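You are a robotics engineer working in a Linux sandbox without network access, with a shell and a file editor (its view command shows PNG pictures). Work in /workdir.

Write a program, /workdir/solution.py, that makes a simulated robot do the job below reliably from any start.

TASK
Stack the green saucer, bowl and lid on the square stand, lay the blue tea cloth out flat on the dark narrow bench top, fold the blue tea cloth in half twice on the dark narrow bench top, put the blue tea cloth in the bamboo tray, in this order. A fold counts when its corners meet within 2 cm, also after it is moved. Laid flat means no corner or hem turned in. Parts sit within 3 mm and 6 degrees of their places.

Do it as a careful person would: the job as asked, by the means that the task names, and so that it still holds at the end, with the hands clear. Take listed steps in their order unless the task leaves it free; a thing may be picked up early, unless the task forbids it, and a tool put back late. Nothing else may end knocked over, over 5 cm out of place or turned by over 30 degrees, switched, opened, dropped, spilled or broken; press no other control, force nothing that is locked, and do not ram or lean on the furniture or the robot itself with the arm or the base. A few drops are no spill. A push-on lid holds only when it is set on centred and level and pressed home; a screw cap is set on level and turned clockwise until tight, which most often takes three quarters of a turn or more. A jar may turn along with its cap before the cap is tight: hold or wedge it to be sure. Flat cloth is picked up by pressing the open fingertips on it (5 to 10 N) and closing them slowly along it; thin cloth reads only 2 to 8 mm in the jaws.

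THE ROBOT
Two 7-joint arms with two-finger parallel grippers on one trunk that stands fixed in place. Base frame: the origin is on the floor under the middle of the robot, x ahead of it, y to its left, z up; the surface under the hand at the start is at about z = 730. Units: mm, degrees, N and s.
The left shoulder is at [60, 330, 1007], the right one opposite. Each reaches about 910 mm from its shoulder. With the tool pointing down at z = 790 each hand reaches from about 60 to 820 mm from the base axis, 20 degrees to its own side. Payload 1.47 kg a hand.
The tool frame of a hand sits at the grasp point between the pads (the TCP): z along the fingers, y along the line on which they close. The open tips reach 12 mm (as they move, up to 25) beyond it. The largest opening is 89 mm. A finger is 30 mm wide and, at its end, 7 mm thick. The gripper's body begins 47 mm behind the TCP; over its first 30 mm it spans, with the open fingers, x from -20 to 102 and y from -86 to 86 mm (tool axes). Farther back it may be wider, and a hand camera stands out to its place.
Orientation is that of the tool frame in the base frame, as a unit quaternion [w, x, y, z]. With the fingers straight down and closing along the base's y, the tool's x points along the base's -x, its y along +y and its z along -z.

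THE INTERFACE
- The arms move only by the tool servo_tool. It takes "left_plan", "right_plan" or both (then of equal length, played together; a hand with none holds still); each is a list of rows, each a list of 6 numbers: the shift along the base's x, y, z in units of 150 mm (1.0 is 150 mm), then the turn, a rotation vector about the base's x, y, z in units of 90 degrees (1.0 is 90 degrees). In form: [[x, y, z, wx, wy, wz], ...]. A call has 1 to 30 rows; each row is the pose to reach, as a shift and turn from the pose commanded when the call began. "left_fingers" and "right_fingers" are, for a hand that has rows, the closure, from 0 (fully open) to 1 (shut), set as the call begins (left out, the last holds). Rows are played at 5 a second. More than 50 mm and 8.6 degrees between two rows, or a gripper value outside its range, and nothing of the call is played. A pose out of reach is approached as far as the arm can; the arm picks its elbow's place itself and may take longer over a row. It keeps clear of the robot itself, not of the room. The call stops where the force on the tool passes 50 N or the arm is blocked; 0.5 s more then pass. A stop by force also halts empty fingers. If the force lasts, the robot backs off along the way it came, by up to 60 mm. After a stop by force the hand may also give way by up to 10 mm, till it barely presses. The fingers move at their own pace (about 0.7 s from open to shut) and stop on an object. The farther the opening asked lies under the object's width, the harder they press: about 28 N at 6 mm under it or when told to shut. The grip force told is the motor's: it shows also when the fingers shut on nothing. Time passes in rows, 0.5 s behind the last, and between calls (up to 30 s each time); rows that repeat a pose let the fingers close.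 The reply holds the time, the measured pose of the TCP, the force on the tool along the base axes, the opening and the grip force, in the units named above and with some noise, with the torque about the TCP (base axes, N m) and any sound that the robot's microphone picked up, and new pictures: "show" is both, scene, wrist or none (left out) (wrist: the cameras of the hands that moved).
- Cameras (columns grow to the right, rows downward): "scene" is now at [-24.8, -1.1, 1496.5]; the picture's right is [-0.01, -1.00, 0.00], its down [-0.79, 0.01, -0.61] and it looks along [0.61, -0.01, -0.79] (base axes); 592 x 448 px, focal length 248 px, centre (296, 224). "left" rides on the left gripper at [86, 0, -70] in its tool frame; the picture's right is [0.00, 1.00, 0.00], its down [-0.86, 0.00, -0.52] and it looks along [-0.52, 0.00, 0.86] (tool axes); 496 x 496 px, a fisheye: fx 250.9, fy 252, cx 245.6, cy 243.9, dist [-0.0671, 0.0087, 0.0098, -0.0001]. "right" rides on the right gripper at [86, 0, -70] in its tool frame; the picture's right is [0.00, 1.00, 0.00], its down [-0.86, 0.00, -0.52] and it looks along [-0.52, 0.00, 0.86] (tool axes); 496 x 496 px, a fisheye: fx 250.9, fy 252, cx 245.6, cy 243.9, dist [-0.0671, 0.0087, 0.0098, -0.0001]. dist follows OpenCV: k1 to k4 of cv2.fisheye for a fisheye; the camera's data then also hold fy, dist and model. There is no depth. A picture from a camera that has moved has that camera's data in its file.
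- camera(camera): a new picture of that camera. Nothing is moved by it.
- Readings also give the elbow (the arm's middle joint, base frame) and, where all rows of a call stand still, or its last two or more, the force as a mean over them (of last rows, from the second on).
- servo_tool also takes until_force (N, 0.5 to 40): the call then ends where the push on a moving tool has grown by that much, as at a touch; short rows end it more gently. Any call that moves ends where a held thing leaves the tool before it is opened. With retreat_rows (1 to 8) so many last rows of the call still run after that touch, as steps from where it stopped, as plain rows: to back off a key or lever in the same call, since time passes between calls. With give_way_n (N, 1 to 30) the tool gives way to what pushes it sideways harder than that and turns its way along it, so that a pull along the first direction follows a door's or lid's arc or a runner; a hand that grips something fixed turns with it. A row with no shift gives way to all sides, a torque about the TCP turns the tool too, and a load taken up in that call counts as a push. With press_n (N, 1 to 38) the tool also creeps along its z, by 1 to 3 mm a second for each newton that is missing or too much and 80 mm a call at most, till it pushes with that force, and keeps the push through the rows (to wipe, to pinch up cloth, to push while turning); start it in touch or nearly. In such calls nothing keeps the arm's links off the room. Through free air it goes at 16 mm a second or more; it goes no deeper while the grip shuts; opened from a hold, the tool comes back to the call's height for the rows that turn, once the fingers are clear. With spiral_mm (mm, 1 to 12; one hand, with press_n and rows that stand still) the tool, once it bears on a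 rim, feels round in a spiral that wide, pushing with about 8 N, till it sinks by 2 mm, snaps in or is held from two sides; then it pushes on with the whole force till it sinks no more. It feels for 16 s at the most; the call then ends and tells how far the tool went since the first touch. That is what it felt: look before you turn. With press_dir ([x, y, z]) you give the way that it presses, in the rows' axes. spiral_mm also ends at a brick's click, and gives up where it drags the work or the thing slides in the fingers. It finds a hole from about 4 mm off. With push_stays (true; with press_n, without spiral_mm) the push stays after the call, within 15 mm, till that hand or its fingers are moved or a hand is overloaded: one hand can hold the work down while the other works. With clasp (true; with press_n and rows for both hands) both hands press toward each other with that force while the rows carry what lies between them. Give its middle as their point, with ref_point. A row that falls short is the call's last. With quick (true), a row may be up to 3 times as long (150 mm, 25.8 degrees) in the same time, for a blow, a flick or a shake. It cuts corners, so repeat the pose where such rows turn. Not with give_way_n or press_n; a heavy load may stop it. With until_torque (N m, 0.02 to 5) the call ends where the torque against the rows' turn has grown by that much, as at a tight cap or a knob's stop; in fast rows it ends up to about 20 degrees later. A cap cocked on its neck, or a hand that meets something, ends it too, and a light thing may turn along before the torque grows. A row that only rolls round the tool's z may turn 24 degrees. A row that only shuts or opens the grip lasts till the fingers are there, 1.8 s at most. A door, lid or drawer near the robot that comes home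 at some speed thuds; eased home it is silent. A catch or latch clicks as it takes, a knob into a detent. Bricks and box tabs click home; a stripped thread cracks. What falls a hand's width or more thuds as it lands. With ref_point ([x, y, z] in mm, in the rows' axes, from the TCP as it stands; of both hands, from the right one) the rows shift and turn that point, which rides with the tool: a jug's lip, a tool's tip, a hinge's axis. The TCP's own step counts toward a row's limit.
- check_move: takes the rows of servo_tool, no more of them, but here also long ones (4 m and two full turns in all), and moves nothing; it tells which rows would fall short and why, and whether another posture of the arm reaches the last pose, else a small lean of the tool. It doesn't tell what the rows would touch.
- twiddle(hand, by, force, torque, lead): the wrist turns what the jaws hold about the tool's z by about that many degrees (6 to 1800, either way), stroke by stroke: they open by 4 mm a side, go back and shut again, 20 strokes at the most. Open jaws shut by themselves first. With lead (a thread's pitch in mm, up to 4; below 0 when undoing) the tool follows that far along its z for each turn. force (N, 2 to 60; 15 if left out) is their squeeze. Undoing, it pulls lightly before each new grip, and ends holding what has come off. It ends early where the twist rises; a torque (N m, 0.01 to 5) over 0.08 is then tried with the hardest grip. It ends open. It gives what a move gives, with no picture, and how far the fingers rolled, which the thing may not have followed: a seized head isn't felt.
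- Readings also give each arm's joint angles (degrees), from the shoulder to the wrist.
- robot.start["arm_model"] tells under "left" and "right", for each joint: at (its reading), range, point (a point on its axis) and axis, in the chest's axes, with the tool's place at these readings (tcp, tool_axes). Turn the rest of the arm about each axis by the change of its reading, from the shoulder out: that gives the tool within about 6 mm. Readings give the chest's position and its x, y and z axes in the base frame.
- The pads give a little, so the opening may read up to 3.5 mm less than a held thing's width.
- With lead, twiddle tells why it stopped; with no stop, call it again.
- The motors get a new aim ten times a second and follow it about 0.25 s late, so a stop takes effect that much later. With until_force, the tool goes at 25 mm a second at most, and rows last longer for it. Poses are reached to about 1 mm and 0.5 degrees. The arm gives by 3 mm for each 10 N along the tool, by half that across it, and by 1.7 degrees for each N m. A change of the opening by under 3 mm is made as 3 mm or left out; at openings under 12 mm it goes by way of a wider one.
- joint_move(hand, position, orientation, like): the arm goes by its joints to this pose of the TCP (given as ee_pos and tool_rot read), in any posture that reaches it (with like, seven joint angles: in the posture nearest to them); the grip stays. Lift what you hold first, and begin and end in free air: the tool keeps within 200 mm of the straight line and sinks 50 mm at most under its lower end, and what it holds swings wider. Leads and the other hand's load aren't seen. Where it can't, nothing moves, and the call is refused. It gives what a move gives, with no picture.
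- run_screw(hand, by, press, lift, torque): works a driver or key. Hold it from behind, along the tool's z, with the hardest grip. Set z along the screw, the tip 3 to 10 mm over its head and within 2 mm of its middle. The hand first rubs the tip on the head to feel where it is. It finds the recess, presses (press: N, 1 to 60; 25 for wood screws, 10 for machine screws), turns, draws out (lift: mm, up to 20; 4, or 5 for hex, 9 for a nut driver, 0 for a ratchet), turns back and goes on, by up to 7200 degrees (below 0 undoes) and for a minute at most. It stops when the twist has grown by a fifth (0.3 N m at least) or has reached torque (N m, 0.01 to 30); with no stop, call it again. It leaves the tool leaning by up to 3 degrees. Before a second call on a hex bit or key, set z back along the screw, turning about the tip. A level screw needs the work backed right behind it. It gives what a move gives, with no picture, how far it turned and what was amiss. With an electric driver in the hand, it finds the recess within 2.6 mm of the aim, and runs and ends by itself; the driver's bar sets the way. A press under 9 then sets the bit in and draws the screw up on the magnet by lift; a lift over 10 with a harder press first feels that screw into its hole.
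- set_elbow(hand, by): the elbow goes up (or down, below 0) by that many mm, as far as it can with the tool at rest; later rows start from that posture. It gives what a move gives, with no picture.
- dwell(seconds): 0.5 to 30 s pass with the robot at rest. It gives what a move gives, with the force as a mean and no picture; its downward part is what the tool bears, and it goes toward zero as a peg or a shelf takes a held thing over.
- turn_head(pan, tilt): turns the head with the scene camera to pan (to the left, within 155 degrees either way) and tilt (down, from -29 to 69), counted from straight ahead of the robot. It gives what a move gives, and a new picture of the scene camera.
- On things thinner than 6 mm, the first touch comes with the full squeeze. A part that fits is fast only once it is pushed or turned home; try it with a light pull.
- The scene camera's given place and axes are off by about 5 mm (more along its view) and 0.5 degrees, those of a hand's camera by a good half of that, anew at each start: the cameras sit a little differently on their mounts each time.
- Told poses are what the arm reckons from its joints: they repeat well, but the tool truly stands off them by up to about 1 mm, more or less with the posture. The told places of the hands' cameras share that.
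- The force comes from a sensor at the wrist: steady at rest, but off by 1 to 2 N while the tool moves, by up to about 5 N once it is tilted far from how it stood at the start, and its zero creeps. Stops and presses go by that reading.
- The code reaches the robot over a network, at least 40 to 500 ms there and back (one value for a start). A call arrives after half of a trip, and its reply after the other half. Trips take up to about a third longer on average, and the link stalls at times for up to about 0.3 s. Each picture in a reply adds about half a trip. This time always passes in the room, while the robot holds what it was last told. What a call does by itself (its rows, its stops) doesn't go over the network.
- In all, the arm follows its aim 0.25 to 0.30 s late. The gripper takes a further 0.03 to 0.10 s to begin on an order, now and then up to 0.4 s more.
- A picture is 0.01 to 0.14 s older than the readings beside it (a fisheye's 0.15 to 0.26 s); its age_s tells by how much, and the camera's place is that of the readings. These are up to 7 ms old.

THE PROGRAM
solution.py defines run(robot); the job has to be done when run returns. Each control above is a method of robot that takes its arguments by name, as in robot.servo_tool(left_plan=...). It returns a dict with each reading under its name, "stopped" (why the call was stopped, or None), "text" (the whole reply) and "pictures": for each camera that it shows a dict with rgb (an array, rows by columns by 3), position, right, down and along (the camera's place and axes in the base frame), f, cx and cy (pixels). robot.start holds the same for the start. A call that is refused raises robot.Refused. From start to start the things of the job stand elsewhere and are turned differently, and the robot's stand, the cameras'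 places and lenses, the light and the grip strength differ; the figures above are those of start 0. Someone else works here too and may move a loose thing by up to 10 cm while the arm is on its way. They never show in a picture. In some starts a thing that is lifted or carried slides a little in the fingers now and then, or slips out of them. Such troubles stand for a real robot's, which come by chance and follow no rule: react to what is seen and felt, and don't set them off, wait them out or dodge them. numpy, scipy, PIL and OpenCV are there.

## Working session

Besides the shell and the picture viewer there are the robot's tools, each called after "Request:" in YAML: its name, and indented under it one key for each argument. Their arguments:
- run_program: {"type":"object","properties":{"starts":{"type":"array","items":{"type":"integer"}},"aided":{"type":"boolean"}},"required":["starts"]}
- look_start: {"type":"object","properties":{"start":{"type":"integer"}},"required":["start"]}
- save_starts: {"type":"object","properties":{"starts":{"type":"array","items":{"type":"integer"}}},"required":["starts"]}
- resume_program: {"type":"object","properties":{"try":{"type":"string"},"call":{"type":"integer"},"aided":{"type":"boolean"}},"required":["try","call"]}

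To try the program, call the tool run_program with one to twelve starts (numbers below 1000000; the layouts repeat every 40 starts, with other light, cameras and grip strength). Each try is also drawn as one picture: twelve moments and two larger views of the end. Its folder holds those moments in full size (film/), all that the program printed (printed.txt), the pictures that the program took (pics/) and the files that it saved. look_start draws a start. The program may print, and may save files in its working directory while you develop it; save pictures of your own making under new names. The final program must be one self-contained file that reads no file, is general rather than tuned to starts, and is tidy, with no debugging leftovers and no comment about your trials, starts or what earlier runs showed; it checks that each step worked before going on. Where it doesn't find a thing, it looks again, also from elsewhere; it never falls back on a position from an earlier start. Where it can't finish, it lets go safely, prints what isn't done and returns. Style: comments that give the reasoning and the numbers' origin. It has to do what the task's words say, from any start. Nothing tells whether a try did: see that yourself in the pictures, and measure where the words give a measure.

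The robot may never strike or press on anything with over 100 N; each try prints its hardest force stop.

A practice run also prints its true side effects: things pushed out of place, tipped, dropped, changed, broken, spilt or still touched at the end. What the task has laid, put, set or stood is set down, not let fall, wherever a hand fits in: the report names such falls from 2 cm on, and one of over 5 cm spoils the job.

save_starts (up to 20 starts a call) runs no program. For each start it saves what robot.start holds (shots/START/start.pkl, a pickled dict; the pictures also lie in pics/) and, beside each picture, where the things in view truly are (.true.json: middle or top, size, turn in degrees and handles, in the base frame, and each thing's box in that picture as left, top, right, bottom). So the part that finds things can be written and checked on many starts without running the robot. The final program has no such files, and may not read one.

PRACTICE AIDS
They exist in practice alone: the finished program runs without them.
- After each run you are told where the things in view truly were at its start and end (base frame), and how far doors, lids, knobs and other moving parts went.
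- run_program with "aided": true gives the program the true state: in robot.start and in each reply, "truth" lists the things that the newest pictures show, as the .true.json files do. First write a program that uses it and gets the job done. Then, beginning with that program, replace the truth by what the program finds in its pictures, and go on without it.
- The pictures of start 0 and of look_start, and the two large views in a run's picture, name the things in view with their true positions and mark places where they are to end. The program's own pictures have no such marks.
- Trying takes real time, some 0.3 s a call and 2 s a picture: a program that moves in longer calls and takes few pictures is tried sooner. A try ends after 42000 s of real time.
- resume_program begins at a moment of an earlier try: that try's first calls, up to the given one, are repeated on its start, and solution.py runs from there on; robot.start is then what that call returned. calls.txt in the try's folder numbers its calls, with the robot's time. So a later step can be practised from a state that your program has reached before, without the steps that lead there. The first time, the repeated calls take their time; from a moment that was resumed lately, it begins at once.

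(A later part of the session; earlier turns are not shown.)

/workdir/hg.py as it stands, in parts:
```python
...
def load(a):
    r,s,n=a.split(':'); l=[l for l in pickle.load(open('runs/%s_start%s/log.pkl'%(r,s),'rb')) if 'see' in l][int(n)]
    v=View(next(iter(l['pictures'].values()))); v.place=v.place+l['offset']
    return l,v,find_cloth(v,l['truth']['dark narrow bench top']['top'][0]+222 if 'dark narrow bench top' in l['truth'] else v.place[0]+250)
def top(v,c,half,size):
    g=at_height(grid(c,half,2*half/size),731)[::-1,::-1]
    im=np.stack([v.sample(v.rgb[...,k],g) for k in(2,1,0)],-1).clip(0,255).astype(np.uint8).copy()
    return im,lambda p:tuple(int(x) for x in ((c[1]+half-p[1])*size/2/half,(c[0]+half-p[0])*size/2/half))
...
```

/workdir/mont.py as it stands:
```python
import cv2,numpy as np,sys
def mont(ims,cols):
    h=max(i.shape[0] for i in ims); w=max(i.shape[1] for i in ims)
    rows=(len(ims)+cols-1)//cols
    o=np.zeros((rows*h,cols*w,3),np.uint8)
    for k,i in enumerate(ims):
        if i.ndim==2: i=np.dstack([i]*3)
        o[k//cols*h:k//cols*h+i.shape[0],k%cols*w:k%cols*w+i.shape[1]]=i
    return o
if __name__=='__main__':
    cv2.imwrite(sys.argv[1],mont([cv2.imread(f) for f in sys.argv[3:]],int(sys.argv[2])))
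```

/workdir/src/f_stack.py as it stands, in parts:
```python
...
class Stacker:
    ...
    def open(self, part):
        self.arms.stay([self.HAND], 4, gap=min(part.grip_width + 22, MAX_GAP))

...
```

Request:
run_program:
  starts: [6,7,8,12]
  aided: true

```text
start 6: the program ran to its end; ended at 97 s after 49 calls; force stops 0; side effects: none; picture: runs/066_start6/film.png
truly, at the start (base frame, mm): square brewing stand middle [621.0, 270.0, 737.0], turned 74.0 degrees; green saucer middle [609.0, 428.0, 739.0], turned 171.0 degrees; brewing bowl middle [466.0, 370.0, 753.0], turned -72.0 degrees; brewing bowl lid middle [477.0, 158.0, 743.0], turned -143.0 degrees; blue tea cloth middle [649.0, 62.0, 751.0], its own corners [[614.0, 22.0, 731.0], [609.0, 139.0, 731.0], [636.0, 106.0, 773.0], [679.0, -36.0, 731.0]], 25% lying open; dark narrow bench top top [624.0, -265.0, 730.0], turned -90.0 degrees; cloth tray top [600.0, -255.0, 735.0], turned -90.0 degrees; bamboo tray middle [600.0, -255.0, 739.0], turned -90.0 degrees
truly, at the end (base frame, mm): square brewing stand middle [618.0, 272.0, 737.0], turned 74.0 degrees; brewing bowl middle [466.0, 370.0, 753.0], turned -72.0 degrees; brewing bowl lid middle [477.0, 158.0, 743.0], turned -143.0 degrees; blue tea cloth middle [651.0, 62.0, 747.0], its own corners [[613.0, 22.0, 731.0], [606.0, 140.0, 732.0], [660.0, 88.0, 772.0], [677.0, -34.0, 731.0]], 29% lying open; dark narrow bench top top [624.0, -265.0, 730.0], turned -90.0 degrees; cloth tray top [600.0, -255.0, 735.0], turned -90.0 degrees; upper lantern storey middle [510.0, -455.0, 750.0], turned -90.0 degrees; lantern floor middle [510.0, -555.0, 745.0], turned -90.0 degrees; bamboo tray middle [600.0, -255.0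, 739.0], turned -90.0 degrees; large lantern roof middle [635.0, -500.0, 753.0], turned -90.0 degrees; frog finial middle [500.0, -670.0, 746.0], turned -90.0 degrees; finished pagoda lantern middle [777.0, -530.0, 869.0], turned -90.0 degrees

start 7: the program ran to its end; ended at 49 s after 27 calls; force stops 1, the hardest at 57 N; side effects: none; picture: runs/066_start7/film.png
truly, at the start (base frame, mm): square brewing stand middle [561.0, 273.0, 737.0], turned 167.0 degrees; green saucer middle [544.0, 406.0, 739.0], turned 86.0 degrees; brewing bowl middle [437.0, 424.0, 753.0], turned 61.0 degrees; brewing bowl lid middle [374.0, 246.0, 743.0], turned 68.0 degrees; blue tea cloth middle [604.0, 49.0, 749.0], its own corners [[589.0, 2.0, 731.0], [595.0, 115.0, 731.0], [607.0, 71.0, 773.0], [619.0, -70.0, 731.0]], 24% lying open; dark narrow bench top top [524.0, -265.0, 730.0], turned -90.0 degrees; cloth tray top [500.0, -255.0, 735.0], turned -90.0 degrees; bamboo tray middle [500.0, -255.0, 739.0], turned -90.0 degrees
truly, at the end (base frame, mm): square brewing stand middle [561.0, 273.0, 737.0], turned 167.0 degrees; green saucer middle [544.0, 406.0, 739.0], turned 86.0 degrees; brewing bowl middle [437.0, 424.0, 753.0], turned 61.0 degrees; brewing bowl lid middle [374.0, 246.0, 743.0], turned 68.0 degrees; blue tea cloth middle [604.0, 49.0, 749.0], its own corners [[589.0, 2.0, 731.0], [595.0, 115.0, 731.0], [607.0, 71.0, 773.0], [619.0, -70.0, 731.0]], 24% lying open; dark narrow bench top top [524.0, -265.0, 730.0], turned -90.0 degrees; cloth tray top [500.0, -255.0, 735.0], turned -90.0 degrees; upper lantern storey middle [410.0, -455.0, 750.0], turned -90.0 degrees; bamboo tray middle [500.0, -255.0, 739.0], turned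 -90.0 degrees; lantern floor middle [410.0, -555.0, 745.0], turned -90.0 degrees; large lantern roof middle [535.0, -500.0, 753.0], turned -90.0 degrees; finished pagoda lantern middle [678.0, -530.0, 869.0], turned -90.0 degrees; frog finial middle [400.0, -670.0, 746.0], turned -90.0 degrees; lantern plinth middle [540.0, -680.0, 748.0], turned -90.0 degrees

start 8: the program ran to its end; ended at 95 s after 50 calls; force stops 0; side effects: none; picture: runs/066_start8/film.png
truly, at the start (base frame, mm): square brewing stand middle [477.0, 238.0, 737.0], turned 65.0 degrees; green saucer middle [620.0, 374.0, 739.0], turned 11.0 degrees; brewing bowl middle [379.0, 415.0, 753.0], turned -63.0 degrees; brewing bowl lid middle [335.0, 225.0, 743.0], turned -44.0 degrees; blue tea cloth middle [535.0, -15.0, 750.0], its own corners [[518.0, -64.0, 735.0], [502.0, 53.0, 732.0], [539.0, 30.0, 781.0], [559.0, -119.0, 731.0]], 24% lying open; dark narrow bench top top [524.0, -265.0, 730.0], turned -90.0 degrees; cloth tray top [500.0, -255.0, 735.0], turned -90.0 degrees; bamboo tray middle [500.0, -255.0, 739.0], turned -90.0 degrees; upper lantern storey middle [410.0, -455.0, 750.0], turned -90.0 degrees; lotus bud middle [427.0, 712.0, 796.0], turned -90.0 degrees
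truly, at the end (base frame, mm): square brewing stand middle [477.0, 238.0, 737.0], turned 65.0 degrees; green saucer middle [620.0, 374.0, 739.0], turned 11.0 degrees; brewing bowl middle [379.0, 415.0, 753.0], turned -63.0 degrees; brewing bowl lid middle [335.0, 225.0, 743.0], turned -44.0 degrees; blue tea cloth middle [541.0, -11.0, 746.0], its own corners [[518.0, -65.0, 733.0], [502.0, 53.0, 732.0], [623.0, 78.0, 731.0], [565.0, -117.0, 731.0]], 32% lying open; dark narrow bench top top [524.0, -265.0, 730.0], turned -90.0 degrees; cloth tray top [500.0, -255.0, 735.0], turned -90.0 degrees; upper lantern storey middle [410.0, -455.0, 750.0], turned -90.0 degrees; lantern floor middle [410.0, -555.0, 745.0], turned -90.0 degrees; bamboo tray middle [500.0, -255.0, 739.0], turned -90.0 degrees; large lantern roof middle [535.0, -500.0, 753.0], turned -90.0 degrees; finished pagoda lantern middle [677.0, -530.0, 869.0], turned -90.0 degrees; frog finial middle [400.0, -670.0, 746.0], turned -90.0 degrees; lantern plinth middle [539.0, -680.0, 748.0], turned -90.0 degrees

start 12: the program ran to its end; ended at 91 s after 49 calls; force stops 0; side effects: none; picture: runs/066_start12/film.png
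truly, at the start (base frame, mm): square brewing stand middle [628.0, 218.0, 737.0], turned 102.0 degrees; green saucer middle [614.0, 388.0, 739.0], turned 115.0 degrees; brewing bowl middle [482.0, 377.0, 753.0], turned 146.0 degrees; brewing bowl lid middle [466.0, 239.0, 743.0], turned 166.0 degrees; blue tea cloth middle [634.0, 11.0, 747.0], its own corners [[591.0, -41.0, 731.0], [603.0, 75.0, 731.0], [698.0, -14.0, 760.0], [655.0, -121.0, 731.0]], 31% lying open; dark narrow bench top top [624.0, -265.0, 730.0], turned -90.0 degrees; cloth tray top [600.0, -255.0, 735.0], turned -90.0 degrees; bamboo tray middle [600.0, -255.0, 739.0], turned -90.0 degrees; upper lantern storey middle [510.0, -455.0, 750.0], turned -90.0 degrees
truly, at the end (base frame, mm): square brewing stand middle [628.0, 218.0, 737.0], turned 102.0 degrees; green saucer middle [614.0, 388.0, 739.0], turned 115.0 degrees; brewing bowl middle [482.0, 377.0, 753.0], turned 146.0 degrees; brewing bowl lid middle [466.0, 239.0, 743.0], turned 166.0 degrees; blue tea cloth middle [650.0, 60.0, 746.0], its own corners [[589.0, -41.0, 731.0], [603.0, 75.0, 731.0], [655.0, 162.0, 732.0], [767.0, 0.0, 731.0]], 36% lying open; dark narrow bench top top [624.0, -265.0, 730.0], turned -90.0 degrees; cloth tray top [600.0, -255.0, 735.0], turned -90.0 degrees; upper lantern storey middle [510.0, -455.0, 750.0], turned -90.0 degrees; lantern floor middle [510.0, -555.0, 745.0], turned -90.0 degrees; bamboo tray middle [600.0, -255.0, 739.0], turned -90.0 degrees; large lantern roof middle [635.0, -500.0, 753.0], turned -90.0 degrees; frog finial middle [500.0, -670.0, 746.0], turned -90.0 degrees; finished pagoda lantern middle [778.0, -530.0, 869.0], turned -90.0 degrees
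```

```bash
cd /workdir; for d in runs/066_*; do echo == $d; cut -c1-190 $d/dev.txt | tail -n +3; done
```

```text
== runs/066_start12
{'left': array([715. , -35. , 735. , 226.4,  -0.2, -24.3]), 'right': array([ 655. ,  -98. ,  735. , -313.6,   15.2,   15.9])} 50.65054020798456
 #33 down    gap 0.0 0.0 | 591,-41,1 603,75,1 698,-14,29 658,-120,1 top57 op0.31 
 #35 slid    gap 0.0 0.0 | 591,-41,1 603,75,1 713,11,30 665,-111,1 top57 op0.31 None F [-3.8, -6.7, 4.7][727.3  -4.3 733.9 233.8   3.9 -15.9]
 #37 slid    gap 0.0 0.0 | 589,-41,1 603,75,1 678,154,1 718,-74,1 top55 op0.37 None F [0.1, -0.2, 0.6][737.2  56.4 732.2 241.7   6.6  -1.9]
 #39 slid    gap 0.0 0.0 | 589,-41,1 603,75,1 663,164,1 742,-45,1 top54 op0.37 None F [0.6, 0.2, 2.2][735.6  85.4 731.8 246.4   4.5  -1.6]
 #41 slid    gap 0.0 0.0 | 588,-41,1 603,75,1 655,162,2 766,1,1 top55 op0.35 None F [-0.2, -0.6, 2.6][730.1 124.4 731.5 251.6  -0.3  -0. ]
 #49 see     gap 0.0 0.0 | 589,-41,1 603,75,1 655,162,2 767,0,1 top55 op0.36 | d 208 217 w 103 213 dent 49.5
== runs/066_start6
{'left': array([715. ,  60. , 735. , 245.8,  -6.6, -21.1]), 'right': array([ 680. ,  -18. ,  735. , -294.2,    9. ,   20.1])} 50.45197448386686
 #35 down    gap 0.0 0.0 | 613,23,1 606,140,2 654,95,43 678,-34,0 top59 op0.26 
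 #37 slid    gap 0.0 0.0 | 613,22,1 606,140,2 656,95,46 678,-34,0 top59 op0.28 None F [0.4, -0.7, 2.2][715.9 101.1 732.3 253.   -3.6 -11.2]
 #39 slid    gap 0.0 0.0 | 613,22,1 606,140,2 659,88,42 678,-33,0 top59 op0.29 None F [0.5, -0.1, 1.2][707.9 144.9 729.5 260.3   0.1  -0.2]
 #41 slid    gap 0.0 0.0 | 613,22,1 606,140,2 659,88,42 678,-33,0 top59 op0.29 None F [0.0, 0.3, 0.3][696.1 182.  729.5 265.1  -0.2   0. ]
 #43 slid    gap 0.0 0.0 | 613,22,1 606,140,2 659,88,42 678,-33,0 top59 op0.29 None F [0.5, 0.0, 0.6][679.9 216.8 729.4 269.8   0.3  -0.2]
 #49 see     gap 0.0 0.0 | 613,22,1 606,140,2 660,88,42 677,-34,1 top59 op0.29 | d 173 204 w 122 129 dent 24.0
== runs/066_start7
{'left': array([685. ,  20. , 735. , 228.4,  -9.8, -18.8]), 'right': array([ 630. ,  -42. ,  735. , -311.6,   14.6,   16.5])} 47.41701595873354
   [27] stopped in row 26 (left hand): the force on the tool passed its limit at 57 N (the readings are from after the stop); the commanded pose is now the measured one
FAILED a hand did not get over the cloth
== runs/066_start8
{'left': array([605. , -25. , 735. , 242.8, -10.1, -19.6]), 'right': array([ 568. ,  -97. ,  735. , -297.2,   10.1,   19.6])} 45.93486595799122
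 #36 down    gap 0.0 0.0 | 518,-65,4 502,53,2 579,44,25 568,-114,0 top53 op0.25 
 #38 slid    gap 0.0 0.0 | 518,-65,3 502,53,2 575,57,22 568,-114,0 top53 op0.26 None F [0.2, -1.4, 2.8][608.2  15.8 732.4 250.5  -4.1 -11.2]
 #40 slid    gap 0.0 0.0 | 518,-65,3 502,53,2 583,66,39 568,-114,0 top53 op0.28 None F [0.1, 0.0, 0.0][601.6  60.2 729.7 257.7  -0.1  -0.2]
 #42 slid    gap 0.0 0.0 | 518,-65,4 502,53,2 623,78,1 568,-114,0 top53 op0.32 None F [0.1, -1.6, 2.6][593.5 100.8 729.2 262.6   0.3  -0. ]
 #44 slid    gap 0.0 0.0 | 518,-65,4 502,53,2 623,78,1 568,-114,0 top53 op0.32 None F [0.9, -0.9, 2.4][576.7 138.  729.3 268.1  -0.2  -0.1]
 #50 see     gap 0.0 0.0 | 518,-65,3 502,53,2 623,78,1 565,-117,1 top53 op0.32 | d 207 102 w 169 176 dent 29.2
```

```bash
cd /workdir && python3 - <<'E'
import pickle,cv2,numpy as np
from mont import mont
exec(open('hg.py').read().split("if __name__")[0])
ims=[]
for s in (6,8,12):
    L=pickle.load(open('runs/066_start%d/log.pkl'%s,'rb'))
    for l in L[-6:-3]:
        print(s,l['n'],l['state']['right_contact_force'],l['state']['right_ee_pos'])
        im=np.array(next(iter(l['pictures'].values()))['rgb'])[60:400,76:416,::-1]; ims.append(cv2.resize(im,(330,330)))
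    l,v,cl=load('066:%d:1'%s); ims.append(cv2.resize(top(v,cl.middle,150,330)[0],(330,330)))
cv2.imwrite('v/a.png',mont(ims,4))
E
```

```text
6 35 [-1.8, -1.5, 7.6] [678.6, -22.6, 759.7]
6 37 [-1.8, -1.5, 8.0] [678.6, -22.6, 759.7]
6 39 [-1.2, -1.3, 8.1] [678.9, -22.3, 759.7]
8 36 [-1.1, -0.6, 7.7] [567.0, -102.0, 759.0]
8 38 [-1.0, -0.6, 7.2] [567.1, -102.0, 759.0]
8 40 [-1.3, -0.7, 7.7] [567.1, -102.0, 759.0]
12 35 [2.0, 3.4, 8.9] [656.5, -95.9, 758.8]
12 37 [1.8, 5.5, 11.7] [657.1, -91.8, 757.8]
12 39 [0.0, 4.2, 11.2] [656.5, -93.7, 758.2]
```

View /workdir/v/a.png

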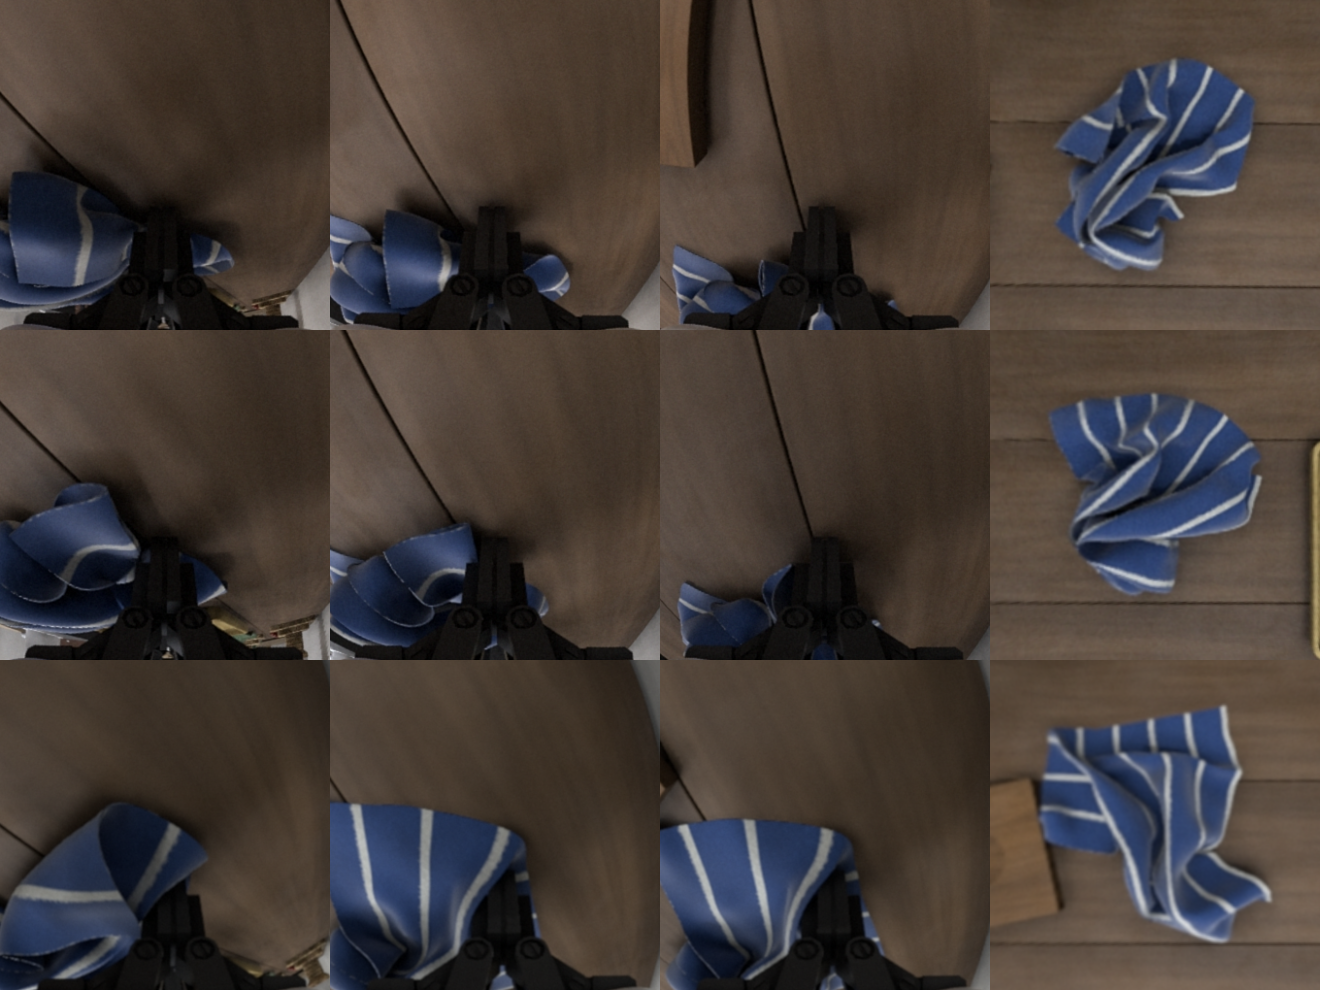

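```bash
cd /workdir && for s in 1 4 27 32; do echo == $s; sed -n '/^STACKED/,$p' runs/062_start$s/dev.txt | head -9 | cut -c1-150; done; python3 hv.py 4 330 062:1:0:1 062:4:0:1 062:27:0:1 062:32:0:1
```

```text
== 1
STACKED #71 edge 200 lane -160 149 stack 1.0/0 1.4/0 1.0/0
 #73 see     gap 40.3 88.9 | 394,-30,1 380,67,2 483,100,1 424,-120,1 top58 op0.35 | d 224 177 w 268 59 dent 55.7
pairs 2.64/26 1.83/171 1.49/102 1.46/65
  shake left [410. -67. 216.]
 #80 pinched gap 2.1 88.9 | 392,-41,1 380,67,2 483,100,1 412,-113,1 top61 op0.35 
 #88 see     gap 40.0 40.3 | 390,-45,12 301,52,8 368,38,1 503,-34,1 top55 op0.28 | d 326 36 w 139 290 dent 87.2
pairs 1.40/28 1.33/32 1.24/134 1.23/120
  shake left [465.  -8.  94.]
 #95 pinched gap 1.6 40.3 | 403,-48,13 301,52,8 376,33,1 488,-38,1 top46 op0.29 
== 4
STACKED #71 edge 303 lane -161 204 stack 1.0/0 2.2/0 1.4/0
 #73 see     gap 40.0 88.8 | 522,-42,1 506,76,2 651,80,1 545,-110,1 top52 op0.32 | d 156 191 w 209 116 dent 36.3
pairs 2.63/67 1.70/176 1.61/32 1.40/124
  shake left [642.  27.  13.]
 #80 pinched gap 2.0 88.8 | 522,-42,1 506,76,2 658,66,1 544,-110,1 top52 op0.31 
 #88 see     gap 40.0 39.6 | 293,64,2 431,-18,2 588,27,1 485,-17,1 top62 op0.30 | d 327 104 w 161 148 dent 38.4
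pairs 1.83/153 1.50/38 1.32/0 0.73/120
  take [347.  37. 212.] [585.  -9.  15.]
  !! the cloth was moved
== 27
STACKED #71 edge 505 lane -160 120 stack 0.0/0 1.0/0 1.0/0
   pushed [-6. -2.] 23
 #79 see     gap 84.8 88.8 | 768,8,1 742,120,1 881,114,1 793,-66,1 top52 op0.30 | d 131 189 w 210 124 dent 31.7
pairs 2.45/164 1.71/242 1.67/350 1.41/95
  fetch [-120.  -35.]
 #88 see     gap 40.0 88.8 | 662,-35,1 627,79,1 767,74,1 697,-99,1 top50 op0.29 | d 192 144 w 105 183 dent 22.3
pairs 1.83/57 1.72/165 1.62/250 1.39/64
  shake right [ 670.  -53. -129.]
 #96 pinched gap 40.0 7.2 | 670,-45,0 619,73,1 770,70,1 676,-89,1 top51 op0.27 
== 32
STACKED #74 edge 454 lane -60 137 stack 1.0/0 0.0/0 1.0/0
   pushed [-0. -2.] 89
 #82 see     gap 84.8 88.9 | 746,44,1 696,150,1 823,196,1 768,-34,1 top60 op0.36 | d 216 108 w 186 176 dent 29.0
pairs 2.72/84 1.57/338 1.23/169 1.13/222
  fetch [-141.   18.]
 #91 see     gap 40.0 88.9 | 612,54,1 574,162,1 692,202,1 641,-22,1 top61 op0.35 | d 112 214 w 184 173 dent 23.5
pairs 2.20/2 1.79/271 1.50/280 1.14/188
  take [651. 167. 289.] [ 618.   26. -305.]
 #101 pinched gap 2.1 1.3 | 605,51,1 578,163,2 674,201,1 634,-18,1 top62 op0.33 
```

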